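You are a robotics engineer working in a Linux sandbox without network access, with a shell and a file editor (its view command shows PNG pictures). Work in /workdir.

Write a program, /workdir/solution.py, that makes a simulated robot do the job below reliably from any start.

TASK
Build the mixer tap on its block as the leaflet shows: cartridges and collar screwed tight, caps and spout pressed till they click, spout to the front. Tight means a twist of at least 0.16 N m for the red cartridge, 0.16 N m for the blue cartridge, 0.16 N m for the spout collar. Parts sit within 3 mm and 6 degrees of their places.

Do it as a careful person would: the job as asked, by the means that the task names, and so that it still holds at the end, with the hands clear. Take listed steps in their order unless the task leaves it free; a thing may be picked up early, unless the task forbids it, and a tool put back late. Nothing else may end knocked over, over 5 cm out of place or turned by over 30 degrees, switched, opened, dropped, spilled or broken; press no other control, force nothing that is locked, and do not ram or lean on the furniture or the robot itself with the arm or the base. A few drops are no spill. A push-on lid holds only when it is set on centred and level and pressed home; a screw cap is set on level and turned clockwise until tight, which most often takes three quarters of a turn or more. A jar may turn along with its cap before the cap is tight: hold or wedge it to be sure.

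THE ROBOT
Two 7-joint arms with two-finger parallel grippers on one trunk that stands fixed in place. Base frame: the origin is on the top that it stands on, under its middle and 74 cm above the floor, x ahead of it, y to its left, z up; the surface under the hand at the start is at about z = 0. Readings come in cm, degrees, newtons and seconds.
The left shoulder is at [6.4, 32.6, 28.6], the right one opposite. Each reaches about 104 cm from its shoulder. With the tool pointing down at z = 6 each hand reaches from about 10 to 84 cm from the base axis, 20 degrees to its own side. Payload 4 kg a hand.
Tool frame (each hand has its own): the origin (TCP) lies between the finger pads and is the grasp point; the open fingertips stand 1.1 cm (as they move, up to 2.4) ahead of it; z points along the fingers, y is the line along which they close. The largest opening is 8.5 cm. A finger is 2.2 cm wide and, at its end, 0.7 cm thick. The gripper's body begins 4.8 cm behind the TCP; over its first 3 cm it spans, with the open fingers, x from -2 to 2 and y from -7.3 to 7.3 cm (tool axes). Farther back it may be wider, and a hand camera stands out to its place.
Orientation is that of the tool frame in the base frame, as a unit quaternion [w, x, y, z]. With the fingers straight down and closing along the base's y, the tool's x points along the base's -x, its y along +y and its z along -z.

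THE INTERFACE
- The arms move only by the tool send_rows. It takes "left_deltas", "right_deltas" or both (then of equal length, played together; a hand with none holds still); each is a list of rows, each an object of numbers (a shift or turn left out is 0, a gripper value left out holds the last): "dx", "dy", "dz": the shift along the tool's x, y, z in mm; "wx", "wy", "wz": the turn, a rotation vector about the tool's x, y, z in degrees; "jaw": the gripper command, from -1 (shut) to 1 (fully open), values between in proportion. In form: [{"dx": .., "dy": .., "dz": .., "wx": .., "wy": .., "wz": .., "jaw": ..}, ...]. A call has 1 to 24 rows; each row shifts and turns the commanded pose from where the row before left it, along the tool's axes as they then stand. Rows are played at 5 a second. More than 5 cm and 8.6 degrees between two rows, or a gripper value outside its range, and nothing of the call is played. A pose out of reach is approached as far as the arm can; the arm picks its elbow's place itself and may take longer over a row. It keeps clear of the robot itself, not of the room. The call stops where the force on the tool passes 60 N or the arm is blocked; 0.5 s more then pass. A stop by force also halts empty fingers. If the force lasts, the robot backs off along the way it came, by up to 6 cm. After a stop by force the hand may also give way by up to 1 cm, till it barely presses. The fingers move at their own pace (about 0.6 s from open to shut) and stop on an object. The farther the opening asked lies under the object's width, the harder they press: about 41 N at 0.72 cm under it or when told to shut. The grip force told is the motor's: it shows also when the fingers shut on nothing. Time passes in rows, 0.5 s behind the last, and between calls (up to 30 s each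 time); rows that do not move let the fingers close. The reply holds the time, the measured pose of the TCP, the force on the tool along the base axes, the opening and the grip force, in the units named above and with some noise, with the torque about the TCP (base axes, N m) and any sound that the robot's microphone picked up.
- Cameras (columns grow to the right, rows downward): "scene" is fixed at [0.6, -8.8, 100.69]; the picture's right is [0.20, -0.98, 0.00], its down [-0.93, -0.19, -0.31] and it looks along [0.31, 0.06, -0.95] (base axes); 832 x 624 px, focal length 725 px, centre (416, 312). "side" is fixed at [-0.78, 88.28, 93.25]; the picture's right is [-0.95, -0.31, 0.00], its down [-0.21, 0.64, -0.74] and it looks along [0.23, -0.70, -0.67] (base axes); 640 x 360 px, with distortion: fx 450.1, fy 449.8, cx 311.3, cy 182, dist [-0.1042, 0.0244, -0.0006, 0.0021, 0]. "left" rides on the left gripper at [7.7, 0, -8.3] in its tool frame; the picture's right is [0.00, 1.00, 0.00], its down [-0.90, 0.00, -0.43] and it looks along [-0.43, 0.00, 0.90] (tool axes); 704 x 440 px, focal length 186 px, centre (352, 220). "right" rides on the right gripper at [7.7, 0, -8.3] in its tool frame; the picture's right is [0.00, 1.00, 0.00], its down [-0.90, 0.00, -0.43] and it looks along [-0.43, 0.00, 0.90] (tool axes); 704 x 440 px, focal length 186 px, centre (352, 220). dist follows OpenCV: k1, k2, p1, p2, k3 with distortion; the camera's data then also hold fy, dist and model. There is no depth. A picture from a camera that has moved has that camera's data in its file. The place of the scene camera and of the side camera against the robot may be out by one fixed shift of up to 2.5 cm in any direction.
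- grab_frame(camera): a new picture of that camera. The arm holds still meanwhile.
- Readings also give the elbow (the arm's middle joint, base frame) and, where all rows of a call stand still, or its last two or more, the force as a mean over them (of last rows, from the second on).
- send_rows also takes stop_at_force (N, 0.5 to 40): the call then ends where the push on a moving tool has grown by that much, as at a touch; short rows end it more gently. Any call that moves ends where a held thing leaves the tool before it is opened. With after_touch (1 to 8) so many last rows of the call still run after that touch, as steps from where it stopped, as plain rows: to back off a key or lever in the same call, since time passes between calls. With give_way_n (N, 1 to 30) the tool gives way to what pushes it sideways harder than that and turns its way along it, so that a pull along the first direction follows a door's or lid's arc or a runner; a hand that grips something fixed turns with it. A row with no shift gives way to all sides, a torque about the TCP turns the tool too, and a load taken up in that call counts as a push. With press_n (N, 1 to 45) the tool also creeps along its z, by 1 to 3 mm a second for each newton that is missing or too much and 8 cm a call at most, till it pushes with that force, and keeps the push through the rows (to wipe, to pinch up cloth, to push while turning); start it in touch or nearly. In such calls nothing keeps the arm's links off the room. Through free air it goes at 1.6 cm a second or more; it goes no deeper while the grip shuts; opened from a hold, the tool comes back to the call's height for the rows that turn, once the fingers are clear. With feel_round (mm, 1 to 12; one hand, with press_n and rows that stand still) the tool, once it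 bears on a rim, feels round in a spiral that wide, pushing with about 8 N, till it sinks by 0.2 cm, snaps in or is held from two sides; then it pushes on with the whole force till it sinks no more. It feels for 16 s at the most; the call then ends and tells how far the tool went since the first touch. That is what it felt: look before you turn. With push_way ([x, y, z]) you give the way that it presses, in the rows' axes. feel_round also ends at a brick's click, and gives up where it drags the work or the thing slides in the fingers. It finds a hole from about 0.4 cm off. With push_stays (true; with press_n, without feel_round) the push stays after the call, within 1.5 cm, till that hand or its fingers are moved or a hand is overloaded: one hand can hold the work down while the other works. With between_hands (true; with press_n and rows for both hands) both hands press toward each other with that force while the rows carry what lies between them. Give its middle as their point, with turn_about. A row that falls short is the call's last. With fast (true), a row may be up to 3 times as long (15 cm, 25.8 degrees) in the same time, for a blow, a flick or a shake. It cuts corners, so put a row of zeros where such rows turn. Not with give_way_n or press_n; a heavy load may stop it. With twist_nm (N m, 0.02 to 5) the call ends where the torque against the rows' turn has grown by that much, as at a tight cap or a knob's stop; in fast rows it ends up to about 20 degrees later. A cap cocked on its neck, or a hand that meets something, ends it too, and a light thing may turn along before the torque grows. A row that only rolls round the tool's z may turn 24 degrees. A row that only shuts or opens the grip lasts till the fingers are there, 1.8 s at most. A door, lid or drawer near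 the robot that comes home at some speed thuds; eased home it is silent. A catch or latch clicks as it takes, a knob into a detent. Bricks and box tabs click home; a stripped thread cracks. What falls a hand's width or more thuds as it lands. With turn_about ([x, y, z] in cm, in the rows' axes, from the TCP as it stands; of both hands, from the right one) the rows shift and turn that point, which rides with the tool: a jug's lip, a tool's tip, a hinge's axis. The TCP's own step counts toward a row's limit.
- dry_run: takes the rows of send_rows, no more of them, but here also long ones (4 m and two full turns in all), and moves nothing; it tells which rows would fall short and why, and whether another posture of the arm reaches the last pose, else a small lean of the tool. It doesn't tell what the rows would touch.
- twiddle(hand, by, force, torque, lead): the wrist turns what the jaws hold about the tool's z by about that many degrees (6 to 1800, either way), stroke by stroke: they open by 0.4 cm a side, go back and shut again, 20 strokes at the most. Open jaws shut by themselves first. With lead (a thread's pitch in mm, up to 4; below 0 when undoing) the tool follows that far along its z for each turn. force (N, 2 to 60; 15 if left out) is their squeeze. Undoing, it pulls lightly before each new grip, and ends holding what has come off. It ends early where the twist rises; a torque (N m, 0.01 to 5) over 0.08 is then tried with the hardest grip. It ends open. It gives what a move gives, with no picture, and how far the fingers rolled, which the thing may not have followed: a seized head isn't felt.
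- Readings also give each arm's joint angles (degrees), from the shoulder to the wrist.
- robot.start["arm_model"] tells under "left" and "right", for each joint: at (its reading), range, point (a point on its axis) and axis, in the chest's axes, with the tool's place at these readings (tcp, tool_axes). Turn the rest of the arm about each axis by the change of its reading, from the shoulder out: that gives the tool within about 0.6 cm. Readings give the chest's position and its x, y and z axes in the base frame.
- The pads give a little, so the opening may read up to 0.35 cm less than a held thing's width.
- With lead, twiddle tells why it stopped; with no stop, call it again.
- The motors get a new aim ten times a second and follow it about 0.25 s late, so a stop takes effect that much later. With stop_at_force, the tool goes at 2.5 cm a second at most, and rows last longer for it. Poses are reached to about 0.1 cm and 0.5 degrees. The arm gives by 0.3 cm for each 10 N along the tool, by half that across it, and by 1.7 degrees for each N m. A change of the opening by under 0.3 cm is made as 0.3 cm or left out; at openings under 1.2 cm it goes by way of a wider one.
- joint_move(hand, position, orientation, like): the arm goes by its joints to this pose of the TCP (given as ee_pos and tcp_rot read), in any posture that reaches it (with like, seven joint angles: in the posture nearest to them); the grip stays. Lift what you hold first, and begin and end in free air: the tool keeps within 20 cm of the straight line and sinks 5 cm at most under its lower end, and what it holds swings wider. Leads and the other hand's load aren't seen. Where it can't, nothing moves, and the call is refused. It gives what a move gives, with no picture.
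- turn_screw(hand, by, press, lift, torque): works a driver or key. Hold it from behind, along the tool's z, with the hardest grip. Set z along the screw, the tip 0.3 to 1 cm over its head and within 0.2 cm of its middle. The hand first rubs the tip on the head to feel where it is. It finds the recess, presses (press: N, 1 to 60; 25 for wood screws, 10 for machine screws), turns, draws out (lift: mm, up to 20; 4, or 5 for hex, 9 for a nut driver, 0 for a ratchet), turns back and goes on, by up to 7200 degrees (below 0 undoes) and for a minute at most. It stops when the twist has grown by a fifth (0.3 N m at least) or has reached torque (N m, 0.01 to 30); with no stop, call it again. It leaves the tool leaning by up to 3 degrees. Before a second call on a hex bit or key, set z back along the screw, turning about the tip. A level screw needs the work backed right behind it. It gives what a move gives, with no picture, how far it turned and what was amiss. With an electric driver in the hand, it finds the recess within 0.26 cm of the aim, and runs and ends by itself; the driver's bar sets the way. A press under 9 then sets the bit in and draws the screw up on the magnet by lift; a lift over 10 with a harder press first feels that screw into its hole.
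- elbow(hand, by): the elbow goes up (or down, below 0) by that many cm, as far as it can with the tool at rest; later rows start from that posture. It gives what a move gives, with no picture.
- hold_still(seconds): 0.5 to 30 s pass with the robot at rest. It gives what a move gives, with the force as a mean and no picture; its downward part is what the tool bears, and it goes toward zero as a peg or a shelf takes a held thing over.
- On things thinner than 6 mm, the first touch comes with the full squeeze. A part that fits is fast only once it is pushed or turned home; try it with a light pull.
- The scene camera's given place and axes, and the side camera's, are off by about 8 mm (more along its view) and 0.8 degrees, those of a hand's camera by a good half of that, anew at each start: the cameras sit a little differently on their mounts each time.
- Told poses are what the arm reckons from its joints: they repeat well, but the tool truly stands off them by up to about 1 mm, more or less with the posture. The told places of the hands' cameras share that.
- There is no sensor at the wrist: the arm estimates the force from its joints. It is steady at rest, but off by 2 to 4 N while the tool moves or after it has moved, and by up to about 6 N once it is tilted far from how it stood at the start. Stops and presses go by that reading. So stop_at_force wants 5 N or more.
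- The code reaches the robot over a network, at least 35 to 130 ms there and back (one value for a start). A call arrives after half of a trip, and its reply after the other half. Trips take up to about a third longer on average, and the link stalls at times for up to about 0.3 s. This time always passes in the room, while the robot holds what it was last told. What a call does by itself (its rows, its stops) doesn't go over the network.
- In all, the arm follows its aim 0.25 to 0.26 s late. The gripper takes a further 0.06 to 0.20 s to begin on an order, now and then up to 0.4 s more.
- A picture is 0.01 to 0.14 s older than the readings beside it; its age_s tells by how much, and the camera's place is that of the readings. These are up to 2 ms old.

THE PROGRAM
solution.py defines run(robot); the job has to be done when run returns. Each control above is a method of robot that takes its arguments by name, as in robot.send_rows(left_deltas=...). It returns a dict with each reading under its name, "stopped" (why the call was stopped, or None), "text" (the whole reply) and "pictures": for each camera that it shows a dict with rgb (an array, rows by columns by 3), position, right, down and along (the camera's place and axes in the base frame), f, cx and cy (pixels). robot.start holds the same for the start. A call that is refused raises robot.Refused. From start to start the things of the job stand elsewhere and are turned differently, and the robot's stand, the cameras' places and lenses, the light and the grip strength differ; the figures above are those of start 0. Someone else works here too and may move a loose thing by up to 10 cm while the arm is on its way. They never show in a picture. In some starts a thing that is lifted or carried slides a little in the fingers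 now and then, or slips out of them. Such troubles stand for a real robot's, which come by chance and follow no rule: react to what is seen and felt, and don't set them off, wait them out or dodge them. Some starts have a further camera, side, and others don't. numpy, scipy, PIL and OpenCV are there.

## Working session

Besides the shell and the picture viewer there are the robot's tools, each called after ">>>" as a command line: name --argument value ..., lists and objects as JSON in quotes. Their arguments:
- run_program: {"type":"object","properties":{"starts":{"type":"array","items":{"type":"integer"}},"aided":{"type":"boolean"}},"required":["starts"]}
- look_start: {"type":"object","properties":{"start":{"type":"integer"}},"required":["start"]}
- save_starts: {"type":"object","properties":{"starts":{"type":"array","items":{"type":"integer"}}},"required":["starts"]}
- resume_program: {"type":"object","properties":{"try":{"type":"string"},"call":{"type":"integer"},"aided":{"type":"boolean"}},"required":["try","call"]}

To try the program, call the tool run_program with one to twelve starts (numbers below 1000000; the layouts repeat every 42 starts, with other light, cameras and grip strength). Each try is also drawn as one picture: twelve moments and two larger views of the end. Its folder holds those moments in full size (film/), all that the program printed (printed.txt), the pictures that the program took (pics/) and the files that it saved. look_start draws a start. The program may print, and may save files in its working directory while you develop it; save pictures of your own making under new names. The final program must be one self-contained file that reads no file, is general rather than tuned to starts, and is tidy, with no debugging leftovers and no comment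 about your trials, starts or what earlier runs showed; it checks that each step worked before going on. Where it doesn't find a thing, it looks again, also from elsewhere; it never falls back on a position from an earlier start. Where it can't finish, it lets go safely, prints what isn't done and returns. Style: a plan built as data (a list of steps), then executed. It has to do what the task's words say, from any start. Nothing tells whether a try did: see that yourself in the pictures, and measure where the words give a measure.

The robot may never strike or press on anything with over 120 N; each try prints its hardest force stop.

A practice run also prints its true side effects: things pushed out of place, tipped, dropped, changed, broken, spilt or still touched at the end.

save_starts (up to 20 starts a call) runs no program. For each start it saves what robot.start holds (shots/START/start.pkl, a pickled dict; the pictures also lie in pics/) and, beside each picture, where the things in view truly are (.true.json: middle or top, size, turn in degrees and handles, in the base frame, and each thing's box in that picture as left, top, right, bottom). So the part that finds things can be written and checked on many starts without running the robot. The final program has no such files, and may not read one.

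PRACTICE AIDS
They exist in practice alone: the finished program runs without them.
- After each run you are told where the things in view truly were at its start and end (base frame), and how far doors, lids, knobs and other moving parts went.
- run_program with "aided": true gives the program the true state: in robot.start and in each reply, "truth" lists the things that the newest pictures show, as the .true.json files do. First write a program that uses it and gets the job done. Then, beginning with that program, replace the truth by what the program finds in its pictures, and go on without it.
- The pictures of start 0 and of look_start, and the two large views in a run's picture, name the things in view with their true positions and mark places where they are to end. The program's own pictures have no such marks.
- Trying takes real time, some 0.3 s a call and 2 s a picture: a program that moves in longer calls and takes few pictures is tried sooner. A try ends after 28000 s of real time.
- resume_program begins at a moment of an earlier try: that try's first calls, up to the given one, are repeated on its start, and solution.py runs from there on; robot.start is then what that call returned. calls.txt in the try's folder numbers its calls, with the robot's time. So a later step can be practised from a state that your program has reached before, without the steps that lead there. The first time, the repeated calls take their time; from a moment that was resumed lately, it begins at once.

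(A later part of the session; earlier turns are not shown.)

```bash
cd /workdir && cat src/e_arm.py src/f_room.py src/g_bench.py
```

```text
# ----------------------------------------------------------------------------------------------
# The arms
# ----------------------------------------------------------------------------------------------

WIDEST, NARROW = 8.5, 1.5
GIVE = 0.045                # cm by which the arm gives for each newton


def unhindered(reply):
    if reply["stopped"]:
        raise Trouble(f"a move was stopped: {reply['stopped']}")


class Link:
    """The robot, with its newest readings and the number of clicks that it has heard."""

    def __init__(self, robot):
        self.robot, self.readings, self.clicks = robot, robot.start, 0

    def call(self, control, **arguments):
        try:
            reply = getattr(self.robot, control)(**arguments)
        except self.robot.Refused as refusal:
            raise Trouble(f"{control} was refused: {refusal}")
        if "left_ee_pos" in reply:
            self.readings = reply
        self.clicks += any(sound in reply["text"].partition("heard")[2] for sound in ("snap", "click"))
        return reply


class Arm:
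    UPPER, FORE, HAND = 42.07, 31.44, 30.95
    LIMITS = np.array([170, 120, 170, 141.5, 170, 113, 168])

    def __init__(self, link, side):
        self.link, self.side = link, side
        model = link.readings["arm_model"][side]
        self.shoulder = at_height(model["point"][0], 0) + link.readings["chest position"]
        sign = np.sign(model["axis"][0][2])
        self.signs = np.array([sign, 1, -sign, 1, -sign, 1, -sign])
        self.aim = self.pose
        self.mount = self.block = self.load = self.hold = None

    def read(self, name):
        return np.array(self.link.readings[f"{self.side}_{name}"], float)

    @property
    def pose(self):
        return Pose(self.read("ee_pos"), Rotation.from_quat(np.roll(self.read("tcp_rot"), -1)).as_matrix())

    @property
    def opening(self):
        return float(self.read("opening"))

    @property
    def gripping(self):
        return self.read("grasp_force") > 4

    @property
    def angles(self):
        return self.read("joint angles") * self.signs

    def posture(self, pose):
        """The joint angles that reach a pose with the elbow on top; None if it is out of reach."""
        wrist = pose.p - self.HAND * pose.axis - self.shoulder
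        bend = (wrist @ wrist - self.UPPER ** 2 - self.FORE ** 2) / (2 * self.UPPER * self.FORE)
        if abs(bend) > 0.93 or norm(wrist[:2]) < 9:
            return None
        elbow = np.arccos(bend)
        lean = np.arctan2(norm(wrist[:2]), wrist[2]) - np.arctan2(self.FORE * np.sin(elbow), self.UPPER + self.FORE * bend)
        hand = (turn(UP, bearing(wrist)) @ turn(Y, np.degrees(lean + elbow))).T @ pose.R @ turn(UP, 180)
        angles = np.array([bearing(wrist), np.degrees(lean), 0.0, np.degrees(elbow), bearing(hand[:, 2]),
                           angle_between(hand[:, 2], UP), bearing([-hand[2, 0], hand[2, 1]])])
        return angles if (np.abs(angles) < self.LIMITS).all() and angles[5] > 8 else None

    def skeleton(self, angles):
        """The elbow, the wrist and the tool's pose for these joint angles."""
        frames = list(itertools.accumulate((turn((UP, Y)[k % 2], a) for k, a in enumerate(angles)), np.matmul))
        elbow = self.shoulder + self.UPPER * frames[1][:, 2]
        wrist = elbow + self.FORE * frames[3][:, 2]
        return elbow, wrist, Pose(wrist + self.HAND * frames[6][:, 2], frames[6] @ turn(UP, 180))

    def finish(self, reply, goal=None):
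        self.aim = self.pose if reply["stopped"] or goal is None or norm(goal.p - self.pose.p) > 0.4 else goal
        if self.load and "left the tool" in (reply["stopped"] or ""):
            raise Trouble(f"the {self.load.kind.name} has slipped")
        return reply

    def swing_to(self, goal, angles=None):
        """Goes by the joints, to end near these angles or else with the elbow on top. A wide swing is made in parts,
        as the robot would cut it short."""
        angles = self.posture(goal) if angles is None else angles
        midway = (self.angles + angles) / 2
        between = self.skeleton(midway)[2]
        if norm(between.p - (self.pose.p + goal.p) / 2) > 11:
            unhindered(self.swing_to(between, midway))
            return self.swing_to(goal, angles)
        reply = self.link.call("joint_move", hand=self.side, position=goal.p.tolist(),
                               orientation=np.roll(Rotation.from_matrix(goal.R).as_quat(), 1).tolist(),
                               like=(angles * self.signs).tolist())
        return self.finish(reply, goal)

    def rows(self, poses):
        rows = []
        for a, b in zip([self.aim, *poses], poses):
            step = a.inverse() @ b
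            values = (*(10 * step.p), *np.degrees(cv2.Rodrigues(step.R)[0].ravel()))
            rows.append(dict(zip(("dx", "dy", "dz", "wx", "wy", "wz"), map(float, values))))
        return rows

    def line(self, goal, step=4.5):
        spin = cv2.Rodrigues(goal.R @ self.aim.R.T)[0]
        count = int(max(1, np.ceil(norm(goal.p - self.aim.p) / step), np.ceil(np.degrees(norm(spin.ravel())) / 8.2)))
        return [Pose(self.aim.p + (goal.p - self.aim.p) * t, cv2.Rodrigues(spin * t)[0] @ self.aim.R)
                for t in np.arange(1, count + 1) / count]

    def send(self, rows, goal, **options):
        for k in range(0, len(rows), 24):
            reply = self.link.call("send_rows", **{f"{self.side}_deltas": rows[k:k + 24]}, **options)
            if reply["stopped"]:
                break
        return self.finish(reply, goal)

    def glide(self, goal, step=4.5, **options):
        """Goes in a straight line."""
        return self.send(self.rows(self.line(goal, step)), goal, **options)

    def home_in(self, goal, within=0.04):
        """Goes in a straight line, and then makes up for what the readings say is still missing sideways."""
        reply = self.glide(goal, 0.7)
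        for _ in range(4):
            miss = at_height(goal.p - self.pose.p, 0)
            if reply["stopped"] or norm(miss) < within:
                break
            reply = self.nudge(0.55 * miss)
        return reply

    def nudge(self, by, step=4.5, **options):
        return self.glide(self.aim.shifted(by), step, **options)

    def roll(self, by):
        count = 1 + int(abs(by) / 13)
        return self.send([{"wz": by / count}] * count, self.aim @ level((0, 0), by))

    def rise(self, by):
        """Goes straight up. Fingers that come off a thing they have pressed on may stop the first move."""
        goal = Pose(at_height(self.aim.p, self.pose.p[2] + by), self.aim.R)
        if self.glide(goal, 1.5)["stopped"]:
            unhindered(self.glide(goal, 1.5))

    def feel(self, goal, step=0.2):
        """Goes gently in a straight line, and tells whether it met something. A touch counts once it repeats."""
        touched = np.full(3, np.inf)
        while self.glide(goal, step, stop_at_force=7)["stopped"]:
            if norm(self.pose.p - goal.p) > norm(touched - goal.p) - 0.12:
                return True
            touched, step = self.pose.p, min(step, 0.2)
        return False

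    def feel_down(self, by, step=0.2):
        return self.feel(Pose(at_height(self.aim.p, self.pose.p[2] - by), self.aim.R), step)

    def press(self, force, rows=6, **options):
        reply = self.send([{}] * rows, None, press_n=force, push_way=(-UP @ self.aim.R).tolist(), **options)
        if not reply["stopped"]:
            self.aim = self.aim.shifted(-GIVE * max(self.read("contact_force")[2], 0) * UP)

    def jaws(self, opening):
        self.link.call("send_rows", **{f"{self.side}_deltas": [{"jaw": float(np.clip(2 * opening / WIDEST - 1, -1, 1))}]})

    def look(self):
        picture = self.link.call("grab_frame", camera=self.side)["pictures"][self.side]
        return View(picture, self.pose, self.opening, self.mount)


# ----------------------------------------------------------------------------------------------
# Keeping clear
# ----------------------------------------------------------------------------------------------

def hand_balls(opening):
    """Balls (x, y, z, radius) that make up the hand and the wrist, in the tool's frame. All but the fingers'
    balls are a little larger than life."""
    half, tip = opening / 2, tip_reach(opening)
    balls = [(0, 0, -10, 4.4), (-4, 0, -11, 2.2), (5.5, 0, -11, 2.4), (8.5, 0, -10, 2.6)]
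    balls += [(0, 0, z, 4.6) for z in (-14, -18, -22, -26, -31)]
    for side in (-1, 1):
        balls += [(x, side * (half + 0.37), tip - 0.37 - 0.7 * k, 0.37) for x in (-0.73, 0, 0.73) for k in range(4)]
        for x in (-1, 1):
            balls += [(1.05 * x, side * (half + y), tip - 0.05, 0.05) for y in (0.05, 0.7)]
            balls += [(0.6 * x, side * (half + 0.9), tip - z, 0.6) for z in (1.8, 3.0)]
            balls += [(x, side * (half + 1.2), tip - 4.7, 1.1), (0.5 * x, side * (half + 2.3), tip - 5.6, 1.3)]
        balls += [(0, side * (half / 2 + 3.3), -7, 2.3), (5.6, side * 2.6, -14.5, 2.6)]
    return np.array(balls, float)


def load_balls(pieces):
    return np.array([(*piece.frame(z * UP), piece.radius) for piece in pieces
                     for z in np.linspace(piece.low, piece.high, 2 + int((piece.high - piece.low) / 2))])


def carried(balls, pose):
    return np.column_stack([pose(balls[:, :3]), balls[:, 3]])


def arm_balls(arm, angles, hand):
    elbow, wrist, tool = arm.skeleton(angles)
    limbs = np.vstack([np.linspace(arm.shoulder, elbow, 8)[3:], np.linspace(elbow, wrist, 7)[1:]])
    return np.vstack([carried(hand, tool), np.column_stack([limbs, np.full(len(limbs), 5.5)])])


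def arm_pieces(arm, angles):
    elbow, wrist, tool = arm.skeleton(angles)
    return [rod(arm.shoulder, elbow, 6.5), rod(elbow, wrist, 6.5), rod(wrist - 5 * tool.axis, tool(2 * UP), 7.3), rod(tool([5, 0, -11]), tool([11, 0, -11]), 5)]


def gaps(balls, solids):
    """The gap to each solid, for each set of balls in balls[..., ball, 4]."""
    return np.array([(solid.distance(balls[..., :3]) - balls[..., 3]).min(-1) for solid in solids])


def sweep(arm, start, end, hand):
    """The arm's balls at every few degrees of a move by the joints."""
    return np.array([arm_balls(arm, angles, hand) for angles in np.linspace(start, end, 2 + int(np.abs(end - start).max() / 6))])


def fixtures(station, arms):
    """The table, the wall and its ledge, the arms' columns and the robot's mast."""
    room = [Slab((200, 200), -10.0, 0.0), Slab((20, 200), 0.0, 200.0, offset(57)), Slab((20, 200), 66.0, 120.0, offset(34))]
    columns = [Tube(radius, low, high, frame=offset(*arm.shoulder[:2])) for arm in arms for radius, low, high in ((5, 0, 20), (7.5, 20, 34))]
    mast = [Tube(6.0, 0.0, 12.0), Slab((10.5, 3.5), 9.0, 14.0, offset(-1)), rod((0, 0, 12), (-20, 0, 97), 3.0)]
    return placed(room, station) + columns + mast


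# ----------------------------------------------------------------------------------------------
# The bench: what is known of it, and safe ways to move and look over it
# ----------------------------------------------------------------------------------------------

CAMERA = np.array([7.7, 0.0, -8.3])
CEILING = 27.0


class Bench:
    def __init__(self, robot):
        self.link = Link(robot)
        self.arms = [Arm(self.link, side) for side in ("left", "right")]
        self.working, self.parts, self.extras, self.blots = [], [], [], []
        self.mats = self.block = self.leaflet = None
        self.dice = np.random.default_rng(0)

    @property
    def loose(self):
        return [part for part in self.parts if not part.held and not part.fitted]

    @property
    def surfaces(self):
        return [replace(MAT, frame=mat) for mat in self.mats] + placed(BODY[:2], self.block)

    def floor(self, place):
        return max([0.0] + [slab.high for slab in self.surfaces if slab.distance(at_height(place, slab.high - 0.01)) < 0])

    def solids(self, arm=None, but=None):
        """Everything that is in an arm's way. Another arm that works counts as being at its rest."""
        solids = fixtures(middle_of(self.mats), self.arms) + self.surfaces[:2] + placed(BODY, self.block) + [self.leaflet] + self.extras
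        solids += [piece for part in self.parts if part is not but and not part.held for piece in part.pieces]
        for other in self.arms:
            if arm and other is not arm:
                solids += arm_pieces(other, other.posture(self.resting_pose(other)) if other in self.working else other.angles)
        return solids

    def crowd(self):
        """The space in which a loose part may stand without having been seen there, and some leeway beside the spout."""
        beside = [Slab((8.0, 2.8), 0.0, SPOUT.height, part.pose @ offset(5.2)) for part in self.parts if part.kind is SPOUT and not part.held]
        return [Slab(np.add(MAT.half, 11), 0.0, 6.5, mat) for mat in self.mats] + beside

    def hand(self, arm):
        balls = hand_balls(arm.opening)
        return np.vstack([balls, load_balls(placed(arm.load.kind.pieces, arm.hold))]) if arm.load else balls

    def by_distance(self, place):
        return sorted(self.working, key=lambda arm: norm((arm.shoulder - place)[:2]))

    # Moving

    def go(self, arm, goal):
        """Takes the tool to a pose while the other arm rests."""
        for other in self.working:
            if other is not arm:
                self.rest(other)
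        self.travel(arm, goal)

    def crossing(self, arm, start, angles, goal):
        """The lowest poses above a start and a goal between which a move by the joints is clear, or None."""
        hand, solids, ways = self.hand(arm), self.solids(arm) + self.crowd(), []
        for height in [*np.arange(min(start.p[2], goal.p[2]), CEILING, 1.5), CEILING]:
            up, over = (Pose(at_height(pose.p, max(height, pose.p[2])), pose.R) for pose in (start, goal))
            first, last = angles if up.p[2] <= start.p[2] + 0.2 else arm.posture(up), arm.posture(over)
            if first is not None and last is not None:
                ways.append((gaps(sweep(arm, first, last, hand), solids).min(), up, over))
                if ways[-1][0] > 1.8:
                    break
        gap, up, over = max(ways, key=lambda way: way[0], default=(0, None, None))
        return (up, over, goal) if gap > 0.7 else None

    def route(self, arm, goal):
        """One crossing to the goal, or else two, with the arm drawn in between them."""
        direct = self.crossing(arm, arm.aim, arm.angles, goal)
        if direct:
            return [direct]
        here, there = (bearing(pose.p - arm.shoulder) for pose in (arm.aim, goal))
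        for via in (self.resting_pose(arm, away) for away in (there, here, (here + there) / 2)):
            legs = [self.crossing(arm, arm.aim, arm.angles, via), self.crossing(arm, via, arm.posture(via), goal)]
            if all(legs):
                return legs
        raise NoWay("there is no clear way")

    def travel(self, arm, goal):
        """Takes the tool to a pose in free air: straight up as far as needed, across by the joints, straight down."""
        if arm.posture(goal) is None:
            raise NoWay("the place is out of reach")
        for up, over, end in self.route(arm, goal):
            if up.p[2] > arm.aim.p[2] + 0.2:
                unhindered(arm.glide(up))
            unhindered(arm.swing_to(over))
            if over.p[2] > end.p[2]:
                unhindered(arm.glide(end, 2.0))

    def resting_pose(self, arm, away=None):
        away = np.sign(arm.shoulder[1]) * 55 if away is None else away
        return Pose(at_height(arm.shoulder + 32 * heading(away), 24), tool_axes(away + 180))

    def rest(self, arm):
        goal = self.resting_pose(arm)
        if norm(arm.pose.p - goal.p) > 3:
            self.travel(arm, goal)

    def creep(self, arm, merit, toward=None):
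        """Moves by the joints in short clear hops for as long as the merit of the posture grows."""
        hand = self.hand(arm)
        solids = self.solids(arm)
        for _ in range(15):
            start = arm.angles
            room = min(gaps(arm_balls(arm, start, hand), solids).min() - 0.3, 1.5)
            hops = self.dice.uniform(-18, 18, (300, 7))
            if toward is not None:
                ahead = (toward - start) * min(1, 70 / np.abs(toward - start).max())
                hops = np.vstack([ahead, ahead + 0.7 * hops, 0.5 * ahead + hops, hops])
            ends = [start + hop for hop in hops if (np.abs(start + hop) < arm.LIMITS).all() and start[3] + hop[3] > 30]
            ends = sorted((end for end in ends if merit(end) > merit(start) + 2), key=merit, reverse=True)
            for end in ends:
                tool = arm.skeleton(end)[2]
                if 18 < tool.p[2] < 42 and gaps(sweep(arm, start, end, hand), solids).min() > room:
                    unhindered(arm.swing_to(tool, end))
                    break
            else:
                return

    def make_ready(self):
        """Brings each arm that has room to work to its rest; one that stands too near the wall only gets out of the way."""
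        station = middle_of(self.mats)
        for arm in self.arms:
            if station.inverse()(arm.shoulder)[0] < -10:
                goal = arm.posture(self.resting_pose(arm))
                self.creep(arm, lambda angles: -norm((angles - goal) * [1, 1, 1, 1, 1, 1, 0.5]) if norm(angles - goal) > 25 else 0, goal)
                self.rest(arm)
                arm.jaws(NARROW)
                self.working.append(arm)
            else:
                def out_of_the_way(angles):
                    ahead, aside, _ = station.inverse()(arm_balls(arm, angles, hand_balls(WIDEST)[:9])[:, :3]).T
                    return -norm(np.maximum(56 - aside * np.sign(arm.shoulder[1]), 0)) - norm(np.maximum(ahead - 22, 0))
                self.creep(arm, out_of_the_way)

    # Looking

    def vantages(self, arm, eye, target, pitches, roll):
        """Clear poses of the tool from which the camera, at this place or little above it, shows the target."""
        hand, solids = self.hand(arm), self.solids(arm) + self.crowd()
        options = []
        for rise, (rank, pitch), yaw in itertools.product((0, 2, 4, 7, 10, 14), enumerate(pitches), range(0, 360, 20)):
            axes = tool_axes(yaw, pitch)
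            pose = Pose(eye + rise * UP - axes @ CAMERA, axes)
            x, y, z = pose.inverse()(target) - CAMERA
            angles = arm.posture(pose) if pose.p[2] < CEILING and -0.4 < x / z < 0.25 and abs(y) < z else None
            if angles is not None:
                options.append((rise + rank + abs(angles[6] - roll) / 30, pose, angles))
        for _, pose, angles in sorted(options, key=lambda option: option[0]):
            column = np.vstack([carried(hand, pose.shifted(rise * UP)) for rise in np.arange(0, max(20 - pose.p[2], 1), 4)])
            if gaps(np.vstack([column, arm_balls(arm, angles, hand)]), solids).min() > 1.9:
                yield pose

    def look_from(self, arms, eye, target=None, pitches=(0, -15, 15, -30), roll=None):
        """The views, one or none, that the first able arm takes from about this place."""
        target = at_height(eye, 0) if target is None else target
        for arm in arms:
            for pose in itertools.islice(self.vantages(arm, eye, target, pitches, arm.angles[6] if roll is None else roll), 3):
                with suppress(NoWay):
                    self.go(arm, pose)
                    return [arm.look()]
        return []

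    def find_station(self):
        views = [View(self.link.call("grab_frame", camera="scene")["pictures"]["scene"])] + [arm.look() for arm in self.arms]
        _, self.mats = find_mats(views)
        _, self.block = find_block(views, self.mats)
        self.leaflet = leaflet(middle_of(self.mats) @ offset(16), 27)
        self.extras = [Slab((21, 16), 0.0, high, mat) for mat, high in zip(self.mats, (7.5, 19.0))] + [Slab((15, 5), 0.0, 7.5, self.block)]

    def gauge(self, arm):
        """Views the sockets from all sides, to learn how this hand's camera sits and where this arm finds the block."""
        views = self.look_from([arm], at_height(self.block.p, 27), pitches=(15, 0, -15), roll=-130)
        self.block = seek_block(views, self.block, 4, 10)
        self.block = max((self.block, self.block @ level((0, 0), 180)), key=lambda block: label_score(block, views))
        for along, height, roll in ((-7, 19, -130), (4, 21, -45), (7, 19, 45), (-4, 22, 130)):
            eye = self.block([along, 0, height])
            outward = unit(at_height(eye - arm.shoulder, 0))
            views += self.look_from([arm], eye + 6 * turn(UP, -roll) @ outward, pitches=(0, -12), roll=roll)
        arm.mount, self.block = calibrate(views, self.block)
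        arm.block = self.block

    def follow_block(self, arm):
        """Finds the block again after it has been moved, and with it the parts that are fitted to it."""
        views = [view for along in (-6, 6) for view in self.look_from([arm], self.block([along, 0, 29]))]
        block = seek_block(views, self.block, 11, 40)
        if agreement(MARKS, block, views) < 0.25:
            raise Lost("the block is not to be seen")
        for part in self.parts:
            if part.fitted:
                part.pose = block @ self.block.inverse() @ part.pose
        self.block = block
        for each in self.working:
            each.block = block
```

```bash
cd /workdir && cat src/g_stock.py src/h_grip.py src/i_handle.py
```

```text
# ----------------------------------------------------------------------------------------------
# Keeping track of the parts
# ----------------------------------------------------------------------------------------------

def around(place, reach):
    return lambda points: norm((points - place)[..., :2]) < reach


def floors_about(bench, place):
    return sorted({bench.floor(place + 3.2 * heading(a)) for a in range(0, 360, 45)})


def backdrop(bench, but=None):
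    """The known things that show in a picture or hide something in it."""
    corners = [rod(low, high, 0.3) for slab in bench.surfaces[:3] for low, high in slab.corners().reshape(4, 2, 3)]
    return [solid for solid in bench.solids(but=but) if isinstance(solid, Tube)] + placed([BODY[1], *LABELS], bench.block) + [bench.leaflet] + corners


def prepare(bench, views):
    """Keeps the spout and the edges of the mats and the block from being taken for parts."""
    for view in views:
        for slab in bench.surfaces[:3]:
            view.discount(slab)
        for piece in (piece for part in bench.parts if part.kind is SPOUT and not part.held for piece in part.pieces):
            view.hide(piece.corners(), 3)
    return views


def seen_again(bench, part, views):
    """The part as these views show it, at or right beside its last place."""
    views = best_views(views, part.middle)
    if not views:
        return replace(part, merit=0.0)
    screens = near(backdrop(bench, but=part), part.middle, 12)
    shifts = grid(0.6, 0.1)
    scores = scan(part.kind.pieces, views, part.pose.p[None], part.pose.R[None], shifts, screens)[0]
    return max(settle(part.kind, part.pose.shifted(shifts[scores.argmax()]), views, screens, floors_about(bench, part.middle)),
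               key=lambda found: found.merit, default=replace(part, merit=0.0))


def take_stock(bench, views, region, doubted=lambda points: False):
    """Brings the loose parts in a region up to date. Those at a doubted place are identified afresh."""
    def lacking(parts):
        return [kind for kind in KINDS.values() if kind is not SPOUT for _ in range(kind.count - sum(part.kind is kind for part in parts))]

    prepare(bench, views)
    for part in bench.loose:
        if part.kind is not SPOUT and region(part.middle) and best_views(views, part.middle):
            again = None if doubted(part.middle) else seen_again(bench, part, views)
            bench.parts.remove(part)
            if again and again.merit > SURE:
                bench.parts.append(again)
    for kind, cup in zip((KINDS["red cartridge"], KINDS["blue cartridge"]), bench.extras[1:]):
        if kind in lacking(bench.parts):
            bench.parts += [part for part in [seen_again(bench, Part(kind, cup.frame), views)] if part.merit > SURE]
    wanted = lacking([part for part in bench.parts if part.fitted or part.held or region(part.middle)])
    missing = lacking([part for part in bench.parts if part.fitted or part.held or part.merit > SURE])
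    found = find_parts(views, wanted, missing, backdrop(bench), region, lambda place: floors_about(bench, place))
    bench.parts = [part for part in bench.parts if part not in bench.loose or part.kind is SPOUT or not any(overlap(part, new) for new in found)] + found
    bench.blots = unexplained(views, backdrop(bench), region) + [place for place in bench.blots if not region(place)]


def find_spout(mat, views):
    """The spout, which stands in a holder near a corner of its mat."""
    pieces, foot, shifts = SPOUT.pieces + [HOLDER], mat(HOLDER_PLACE), grid(0.3, 0.1)
    turns = np.array([mat.R @ turn(UP, spin) for spin in range(0, 360, 4)])
    scores = scan(pieces, views, np.tile(foot, (len(turns), 1)), turns, shifts, spacing=0.3)
    k, cell = np.unravel_index(scores.argmax(), scores.shape)
    poses = [refine(pieces, Pose(start, turns[k]), views, (0.1, 0.1, 0, 0.5, 0.5, 3), reaches=(reach, 0.7 * reach, 2, 1.5, 1.2), spacing=0.25)
             for start, reach in itertools.product((foot, foot + shifts[cell]), (2.5, 5))]
    return max((Part(SPOUT, pose, 5 * agreement(pieces, pose, views)) for pose in poses), key=lambda part: part.merit)


def view_mats(bench, wider):
    spread, height = 1 + 0.45 * wider, (22, 19, 24)[wider]
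    return [[view for x, y in ((-11, -7), (0, -7), (11, -7), (11, 7), (0, 7), (-11, 7))
             for view in bench.look_from(bench.by_distance(mat.p), mat([spread * x, spread * y, height]))] for mat in bench.mats]


def by_the_mats(bench, reach):
    return lambda points: np.min([slab.distance(points) for slab in bench.surfaces[:2]], axis=0) < reach


def seek_mat(near, views):
    """The mat's exact pose near a guess."""
    yaws = bearing(near.R[:, 0]) + np.arange(-24, 25, 2)
    scores = rectangle_scores(brightening(views, MAT.high, 0.7), MAT.half, yaws) * around(near.p, 12)(MAP)
    k, *cell = np.unravel_index(scores.argmax(), scores.shape)
    return refine([MAT], level(MAP[tuple(cell)], yaws[k]), views, (1, 1, 0, 0, 0, 2), reaches=(8, 5, 3, 2, 1.5), spacing=0.3)


def survey(bench, wider=0):
    """Finds the mats exactly, then the spout, and then the other parts."""
    left, right = view_mats(bench, wider)
    if min(len(left), len(right)) < 2:
        raise NoWay("the mats can't be viewed")
    bench.mats = [seek_mat(mat, views) for mat, views in zip(bench.mats, (left, right))]
    bench.leaflet = leaflet(find_leaflet(left + right, middle_of(bench.mats)), 21.6)
    bench.extras = [replace(HOLDER, frame=bench.mats[1] @ offset(*HOLDER_PLACE)), *(placed([cup], mat)[0] for cup, mat in zip(CUPS, bench.mats))]
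    bench.parts = [find_spout(bench.mats[1], right)] + [part for part in bench.parts if part.kind is not SPOUT]
    take_stock(bench, left + right, by_the_mats(bench, 9 + 9 * wider))


def ring_of_views(bench, place, radius, height, bearings):
    """Views of a place from these sides of it, or from beside them where the spout is in the way."""
    tall = [piece for part in bench.parts if part.kind is SPOUT and norm((part.pose.p - place)[:2]) > 1 for piece in part.pieces]
    patch, views = place + grid(2.5, 1.25), []
    for side in bearings:
        eyes = [at_height(place + radius * heading(side + aside), height) for aside in (0, 25, -25, 50, -50)]
        eye = min(eyes, key=lambda eye: sum(piece.blocks(patch, eye + rise * UP).any() for piece in tall for rise in (0, 7)))
        views += bench.look_from(bench.by_distance(place), eye, place)
    return views


def near_sides(bench, place):
    """Three bearings from which the nearer arm views a place with ease."""
    return bearing(place - bench.by_distance(place)[0].shoulder) + np.array([-100, 0, 100])


def inspect(bench, place):
    """Looks closely at what lies at a place and round it."""
    views = ring_of_views(bench, at_height(place, 2), 6.5, 16.5, near_sides(bench, place))
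    take_stock(bench, views, around(place, 9), around(place, 2.5))
    return views


def pin_down(bench, part, views):
    """Tries every way in which the part may rest. One that does not stand is also viewed from both of its ends."""
    def likeliest(views):
        turns, screens = ways_to_rest(part.kind), near(backdrop(bench, but=part), part.middle, 12)
        found = match_kind(part.kind, [part.middle] * len(turns), turns, 1.0, best_views(views, part.middle), screens, floors_about(bench, part.middle))
        return max(found + [seen_again(bench, part, views)], key=lambda each: each.merit).pose

    part.pose = likeliest(views)
    if part.tilt > 3:
        ends = ring_of_views(bench, part.middle, 5 + part.kind.height, 15, bearing(part.pose.axis) + np.array([0, 180]))
        part.pose = likeliest(views + prepare(bench, ends))
    return part


def look_around(bench, place):
    views = [view for a in (45, 135, 225, 315) for view in bench.look_from(bench.by_distance(place), at_height(place + 10 * heading(a), 22))]
    take_stock(bench, views, around(place, 16))


def leads(bench, kind):
    """Places at which a part of this kind may lie. When they run out it looks again, from elsewhere and more widely."""
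    for wider in range(3):
        if wider:
            survey(bench, wider)
        visited = []
        while len(visited) < 8:
            likely = sorted((part for part in bench.loose if part.kind is kind or part.merit < SURE and part.kind is not SPOUT), key=lambda part: -part.merit)
            places = [part.middle for part in likely if part.kind is kind] + bench.blots[:4] + [part.middle for part in likely[::-1]] + bench.blots
            places = [place for place in places if not any(around(place, 2)(other) for other in visited)]
            if not places:
                break
            visited.append(places[0])
            yield places[0]


def locate_spout(bench):
    for wider in range(3):
        if wider:
            survey(bench, wider - 1)
        stem = bench.mats[1](HOLDER_PLACE) + 9 * UP
        views = ring_of_views(bench, stem, 9, 26, near_sides(bench, stem))
        spout = find_spout(bench.mats[1], views) if views else None
        if spout and spout.merit > FAIR:
            bench.parts = [spout] + [part for part in bench.parts if part.kind is not SPOUT]
            return spout
    raise Lost("the spout is not to be seen in its holder")


def locate(bench, kind):
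    """A loose part of this kind, seen closely just now."""
    if kind is SPOUT:
        return locate_spout(bench)
    for place in leads(bench, kind):
        def lying_there():
            return [part for part in bench.loose if part.kind is kind and around(place, 4)(part.middle)]

        expected = lying_there()
        views = inspect(bench, place)
        found = [part for part in lying_there() if part not in expected]
        if found:
            return pin_down(bench, max(found, key=lambda part: part.merit), views)
        if expected:
            look_around(bench, place)
    raise Lost(f"no {kind.name} is to be seen")


# ----------------------------------------------------------------------------------------------
# Choosing a grip
# ----------------------------------------------------------------------------------------------

@dataclass
class Grip:
    arm: Arm
    tool: Pose            # where the tool stands when the fingers shut
    hold: Pose            # the part's pose in the tool's frame
    opening: float        # with which they come
    way: np.ndarray       # from there to where the hand waits above the part
    cost: float


def ways_to_hold(kind, pitches, for_fitting):
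    """Poses of the tool in a part's own frame, each with a cost. For fitting, the fingers leave the part's foot free."""
    low, high = kind.band
    tip = tip_reach(kind.width)
    line = np.linspace(low, high, 21)[:, None] * UP
    asides = (0, -0.35, 0.35, -0.65, 0.65) if kind.round else (0,)
    for pitch, aside, deeper in itertools.product(pitches, asides, (0, -0.2, 0.15, 0.35, 0.7, -0.45)):
        axes = tool_axes(0, pitch)
        depth = (high - low) / 2 * abs(np.cos(np.radians(pitch))) + deeper
        tool = Pose((low + high) / 2 * UP - axes @ [aside, 0, tip - depth], axes)
        x, _, z = tool.inverse()(line).T
        touched = np.mean((np.abs(x) < 1.0) & (z < tip)) * (high - low)
        too_low = low - tool([[-1.1, 0, tip], [1.1, 0, tip]])[:, 2].min()
        if touched > 0.36 and not (for_fitting and too_low > 0.12):
            yield 2 * (1 - touched / (high - low)) + abs(aside) + abs(pitch) / 30 + 0.3 * abs(deeper), tool


def is_ground(solid):
    return isinstance(solid, Slab) and solid.high <= MAT.high and solid.frame.axis[2] > 0.99


def hand_gaps(tools, balls, solids, shift=(0, 0, 0)):
    """The least gap between the hand and the solids, for each pose of the tool."""
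    points = balls[:, :3] @ np.array([tool.R.T for tool in tools]) + (np.array([tool.p for tool in tools]) + shift)[:, None]
    return np.min([(solid.distance(points) - balls[:, 3]).min(-1) for solid in solids], axis=0)


def grip_options(part, pitches, for_fitting):
    """Poses of the tool on a part, the cheapest first. Those that hold it alike share a number."""
    kind, axis, frames = part.kind, part.pose.axis, [part.pose]
    if kind.round and part.tilt > 3:
        frames = [Pose(part.pose.p, turn(UP, bearing(axis)) @ turn(Y, part.tilt))]
    if kind.reversible and part.tilt > 60:
        frames.append(frames[0] @ Pose(kind.height * UP, turn(X, 180)))
    options = []
    for number, (cost, tool) in enumerate(ways_to_hold(kind, pitches, for_fitting)):
        for frame, spin in itertools.product(frames, kind.spins):
            hold = (level((0, 0), spin) @ tool).inverse()
            pose = frame @ hold.inverse()
            if abs(pose.R[2, 1]) < 0.55 and pose.axis[2] < -0.25:
                blind = kind is SPOUT and spin != 0
                options.append((cost + blind + 1 + pose.axis[2] + 3 * abs(pose.R[2, 1]), pose, hold, (number, 0 if kind.round else spin)))
    return sorted(options, key=lambda option: option[0])


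def choose_grip(bench, arm, part, pitches, for_fitting, suits):
    """The best grip that is clear of everything else and gives a hold that suits, or None."""
    kind, options, verdicts = part.kind, grip_options(part, pitches, for_fitting), {}
    solids = bench.solids(arm, but=part)
    ground = [replace(solid, half=np.add(solid.half, 0.08)) for solid in solids if is_ground(solid)]
    others = near([solid for solid in solids if not is_ground(solid)], part.middle, 30)
    best = (np.inf, None)
    for start in range(0, len(options), 360):
        costs, tools, holds, numbers = zip(*options[start:start + 360])
        if costs[0] > best[0]:
            break
        postures = [arm.posture(tool) if verdicts.get(number, True) else None for tool, number in zip(tools, numbers)]
        able = np.array([angles is not None for angles in postures]) & (hand_gaps(tools, hand_balls(kind.width), ground) > 0.12)
        for margin, slanted in itertools.product((1.3, 0.7), (False, True)):
            ways = kind.headroom * np.array([-tool.axis if slanted else UP for tool in tools])
            balls = hand_balls(kind.width + margin)
            keep, room = np.flatnonzero(able & (hand_gaps(tools, balls, ground) > 0.12)), np.full(len(tools), np.inf)
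            for shifts in (0 * ways, 0.3 * ways, 0.6 * ways, ways, ways + 4 * UP, ways + 9 * UP):
                if len(keep):
                    room[keep] = np.minimum(room[keep], hand_gaps([tools[k] for k in keep], balls, others, shifts[keep]))
                    keep = keep[room[keep] > 0.15]
            for k in keep:
                roll = postures[k][6]
                cost = costs[k] + 1.3 - margin + 0.05 * slanted + 1.5 * max(0, 1 - room[k]) + abs(roll) / 400 + abs(roll - arm.angles[6]) / 1000
                if cost < best[0] and numbers[k] not in verdicts:
                    verdicts[numbers[k]] = bool(suits(holds[k]))
                if (cost < best[0] and verdicts[numbers[k]] and all(arm.posture(tools[k].shifted(ways[k] + rise * UP)) is not None for rise in (0, 10))
                        and gaps(arm_balls(arm, postures[k], balls[:9]), solids).min() > 0.3):
                    best = cost, Grip(arm, tools[k], holds[k], kind.width + margin, ways[k], cost)
    return best[1]


# ----------------------------------------------------------------------------------------------
# Taking parts up and setting them down
# ----------------------------------------------------------------------------------------------

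def take(bench, part, grip):
    arm, kind = grip.arm, part.kind
    bench.go(arm, grip.tool.shifted(grip.way))
    arm.jaws(grip.opening)
    shift, clear = sighted(kind, part.pose, arm.look(), near(backdrop(bench, but=part), part.middle, 12))
    if clear < 0.12 or norm(shift) > 0.4:
        raise Trouble(f"the {kind.name} is not where it was seen")
    grip.tool, part.pose = grip.tool.shifted(0.5 * shift), part.pose.shifted(0.5 * shift)
    if arm.feel(grip.tool, 0.35) and norm(arm.pose.p - grip.tool.p) > 0.15:
        raise Trouble(f"the fingers met something beside the {kind.name}")
    arm.jaws(kind.width - kind.squeeze)
    if not arm.gripping or abs(arm.opening - kind.width) > 0.4:
        arm.jaws(grip.opening)
        raise Trouble(f"the fingers did not shut on the {kind.name}")
    arm.load, part.held = part, True
    arm.hold = grip.hold.shifted(arm.pose.inverse()(grip.tool.p) * [1, 0, 1])
    unhindered(arm.nudge(max(kind.headroom, 4.5) * unit(grip.way), 1.0))
    if not arm.gripping:
        raise Trouble(f"the {kind.name} has slipped")


def sighted(kind, pose, view, screens):
    """By how much a view shows a part shifted on the level, and how clearly it shows it there."""
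    shifts = grid(0.9, 0.07)
    scores = scan(kind.pieces, [view], pose.p[None], pose.R[None], shifts, screens, 0.15)[0]
    shift = shifts[(scores * np.where(norm(shifts) < 0.25, 1.4, 1)).argmax()]
    found = refine(kind.pieces, pose.shifted(shift), [view], (0.2, 0.2, 0, 0, 0, 0), screens, (1.5, 1, 1))
    return found.p - pose.p, agreement(kind.pieces, found, [view], screens)


def foot(arm):
    return (arm.pose @ arm.hold).p[2]


def lower_to(arm, z, slack):
    """Lowers the part till its foot is within the slack of this height; feels for the way where it is held up."""
    arm.feel_down(foot(arm) - z, 0.25)
    for width in (3, 6):
        if foot(arm) > z + slack:
            arm.press(8, 2, feel_round=width)
            arm.feel_down(foot(arm) - z)
    if foot(arm) > z + slack:
        raise Trouble(f"the {arm.load.kind.name} does not go into its place")


def let_go(arm, pose, fitted=False):
    """Opens the fingers a little and draws them up and off the part, which ends in this pose."""
    part = arm.load
    arm.jaws(max(part.kind.width + 0.8, arm.opening))
    arm.load, part.held, part.pose, part.fitted = None, False, pose, fitted
    arm.rise(part.kind.headroom + 0.3)
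    arm.jaws(NARROW)


def spare_places(bench, takers, but=None):
    """Free places from which one of these arms can take a part straight from above, the best first."""
    station = middle_of(bench.mats)
    half = norm(bench.mats[0].p - station.p) + MAT.half[1]
    places = station([[x, y, 0] for x in np.arange(-24, 14, 2.0) for y in np.arange(-half, half, 2.0)])
    room = np.min([solid.distance(places + 1.5 * UP) for solid in bench.solids(but=but) if not is_ground(solid)]
                  + [norm(places - blot) - 2 for blot in bench.blots], axis=0)
    edge = np.min([np.abs(replace(slab, low=-50, high=50).distance(places)) for slab in bench.surfaces[:2]], axis=0)
    reach = np.min([np.abs(norm((places - arm.shoulder)[:, :2]) - 45) for arm in takers], axis=0)
    order = np.argsort(reach / 8 - np.minimum(room, 9))
    return [at_height(places[k], bench.floor(places[k])) for k in order if room[k] > 5 and edge[k] > 3.2 and reach[k] < 19]


def landing(bench, arm, part, hold, places, standing):
    """The pose of the tool in which a part so held is set down to stand or to lie at one of the places, or None."""
    kind, solids = part.kind, bench.solids(arm, but=part)
    upright = np.degrees(np.arctan2(hold.axis[0], -hold.axis[2]))
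    balls = hand_balls(kind.width + 0.8)
    for lean in range(0, kind.lean + 1, 10) if standing else (90,):
        pitch = upright - (np.clip(upright, -lean, lean) if standing else np.copysign(lean, upright))
        turns = [tool_axes(yaw, pitch) for yaw in range(0, 360, 20)]
        rise = underside(kind, turns[0] @ hold.R) + 0.05
        tools = [Pose(rise * UP - R @ hold(kind.height / 2 * UP), R) for R in turns]
        if (carried(balls, tools[0]) @ [0, 0, 1, -1]).min() < 0.1 or abs(pitch) > 72:
            continue
        for place in places[:60:3]:
            room = np.min([hand_gaps(tools, balls, [solid for solid in near(solids, place, 40) if not is_ground(solid)], place + z * UP) for z in (0, 4, 9)], axis=0)
            for k in np.argsort(-np.minimum(room, 4), kind="stable"):
                tool = tools[k].shifted(place)
                postures = [arm.posture(tool.shifted(z * UP)) for z in (0, 6, 14)]
                if (room[k] > 1.5 and all(angles is not None for angles in postures) and hand_gaps([tool], balls, solids)[0] > 0.05
                        and gaps(arm_balls(arm, postures[0], balls[:9]), solids).min() > 0.3):
                    return tool


def set_down(bench, arm, takers):
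    """Stands the part in the hand on a spare place, or else lays it there. The spout goes back into its holder."""
    part, places = arm.load, spare_places(bench, takers)
    if part.kind is SPOUT:
        bench.go(arm, part.pose.shifted((HOLDER.high + 2.5) * UP) @ arm.hold.inverse())
        lower_to(arm, part.pose.p[2], 1.5)
        return let_go(arm, part.pose)
    tool = landing(bench, arm, part, arm.hold, places, True) or landing(bench, arm, part, arm.hold, places, False)
    if tool is None:
        raise NoWay(f"there is no place for the {part.kind.name}")
    bench.go(arm, tool.shifted((part.kind.headroom - 1) * UP))
    arm.feel(tool.shifted(-0.05 * UP), 0.3)
    pose = tool @ arm.hold
    middle = pose(part.kind.height / 2 * UP)
    part.merit = max(part.merit, 2 * SURE)
    let_go(arm, Pose(at_height(middle, bench.floor(middle)), swing(pose.axis, UP) @ pose.R) if pose.axis[2] > 0.5 else pose)


def best_grip(bench, part, pitches, for_fitting, suits):
    """A grip by the nearest arm that has a good one."""
    grips = []
    for arm in bench.by_distance(part.middle):
        grips += filter(None, [choose_grip(bench, arm, part, pitches, for_fitting, lambda hold: suits(arm, hold))])
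        if grips and grips[-1].cost < 1.8:
            break
    return min(grips, key=lambda grip: grip.cost, default=None)


def rearrange(bench, part, takers):
    """Moves a part that lies or stands badly to a spare place, upright if it can; else moves a neighbour away."""
    places = spare_places(bench, takers, part)
    for each in sorted(bench.loose, key=lambda other: norm(other.middle - part.middle))[:4]:
        pitches = [pitch for pitch in range(-170, 181, 10) if abs(abs(pitch) - each.tilt) < 46]
        for standing in (True, False)[:0 if each.kind is SPOUT else 1 if each.tilt < 60 else 2]:
            grip = best_grip(bench, each, pitches, False, lambda arm, hold: landing(bench, arm, each, hold, places, standing))
            if grip:
                take(bench, each, grip)
                return set_down(bench, grip.arm, takers)
    raise Trouble(f"there is no way to take the {part.kind.name}")


def straight_hold(kind):
    _, tool = min(ways_to_hold(kind, (0,), True), key=lambda way: way[0])
    return (level((0, 0), kind.spins[0]) @ tool).inverse()


def fetch(bench, step):
    """Returns the arm that has taken the step's part so that it can fit it."""
    takers = [arm for arm in bench.working if seats(bench, arm, step, straight_hold(step.kind))] or bench.working
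    for _ in range(6):
        part = locate(bench, step.kind)
        grip = part.tilt < 3 and best_grip(bench, part, step.pitches, True, lambda arm, hold: seats(bench, arm, step, hold))
        if grip:
            take(bench, part, grip)
            return grip.arm
        rearrange(bench, part, takers)
    raise Trouble(f"the {step.part} can't be taken as it has to be")


def retake(bench, arm, step):
    """Takes a part up again that has fallen onto its socket."""
    hold = straight_hold(step.kind)
    for spin in seats(bench, arm, step, hold)[:1]:
        part = Part(step.kind, step.place(arm, spin, step.rests))
        try:
            take(bench, part, Grip(arm, part.pose @ hold.inverse(), hold, step.kind.width + 1.3, step.kind.headroom * UP, 0))
        finally:
            bench.parts += [part] if part.held else []
    return arm if arm.load else None
```

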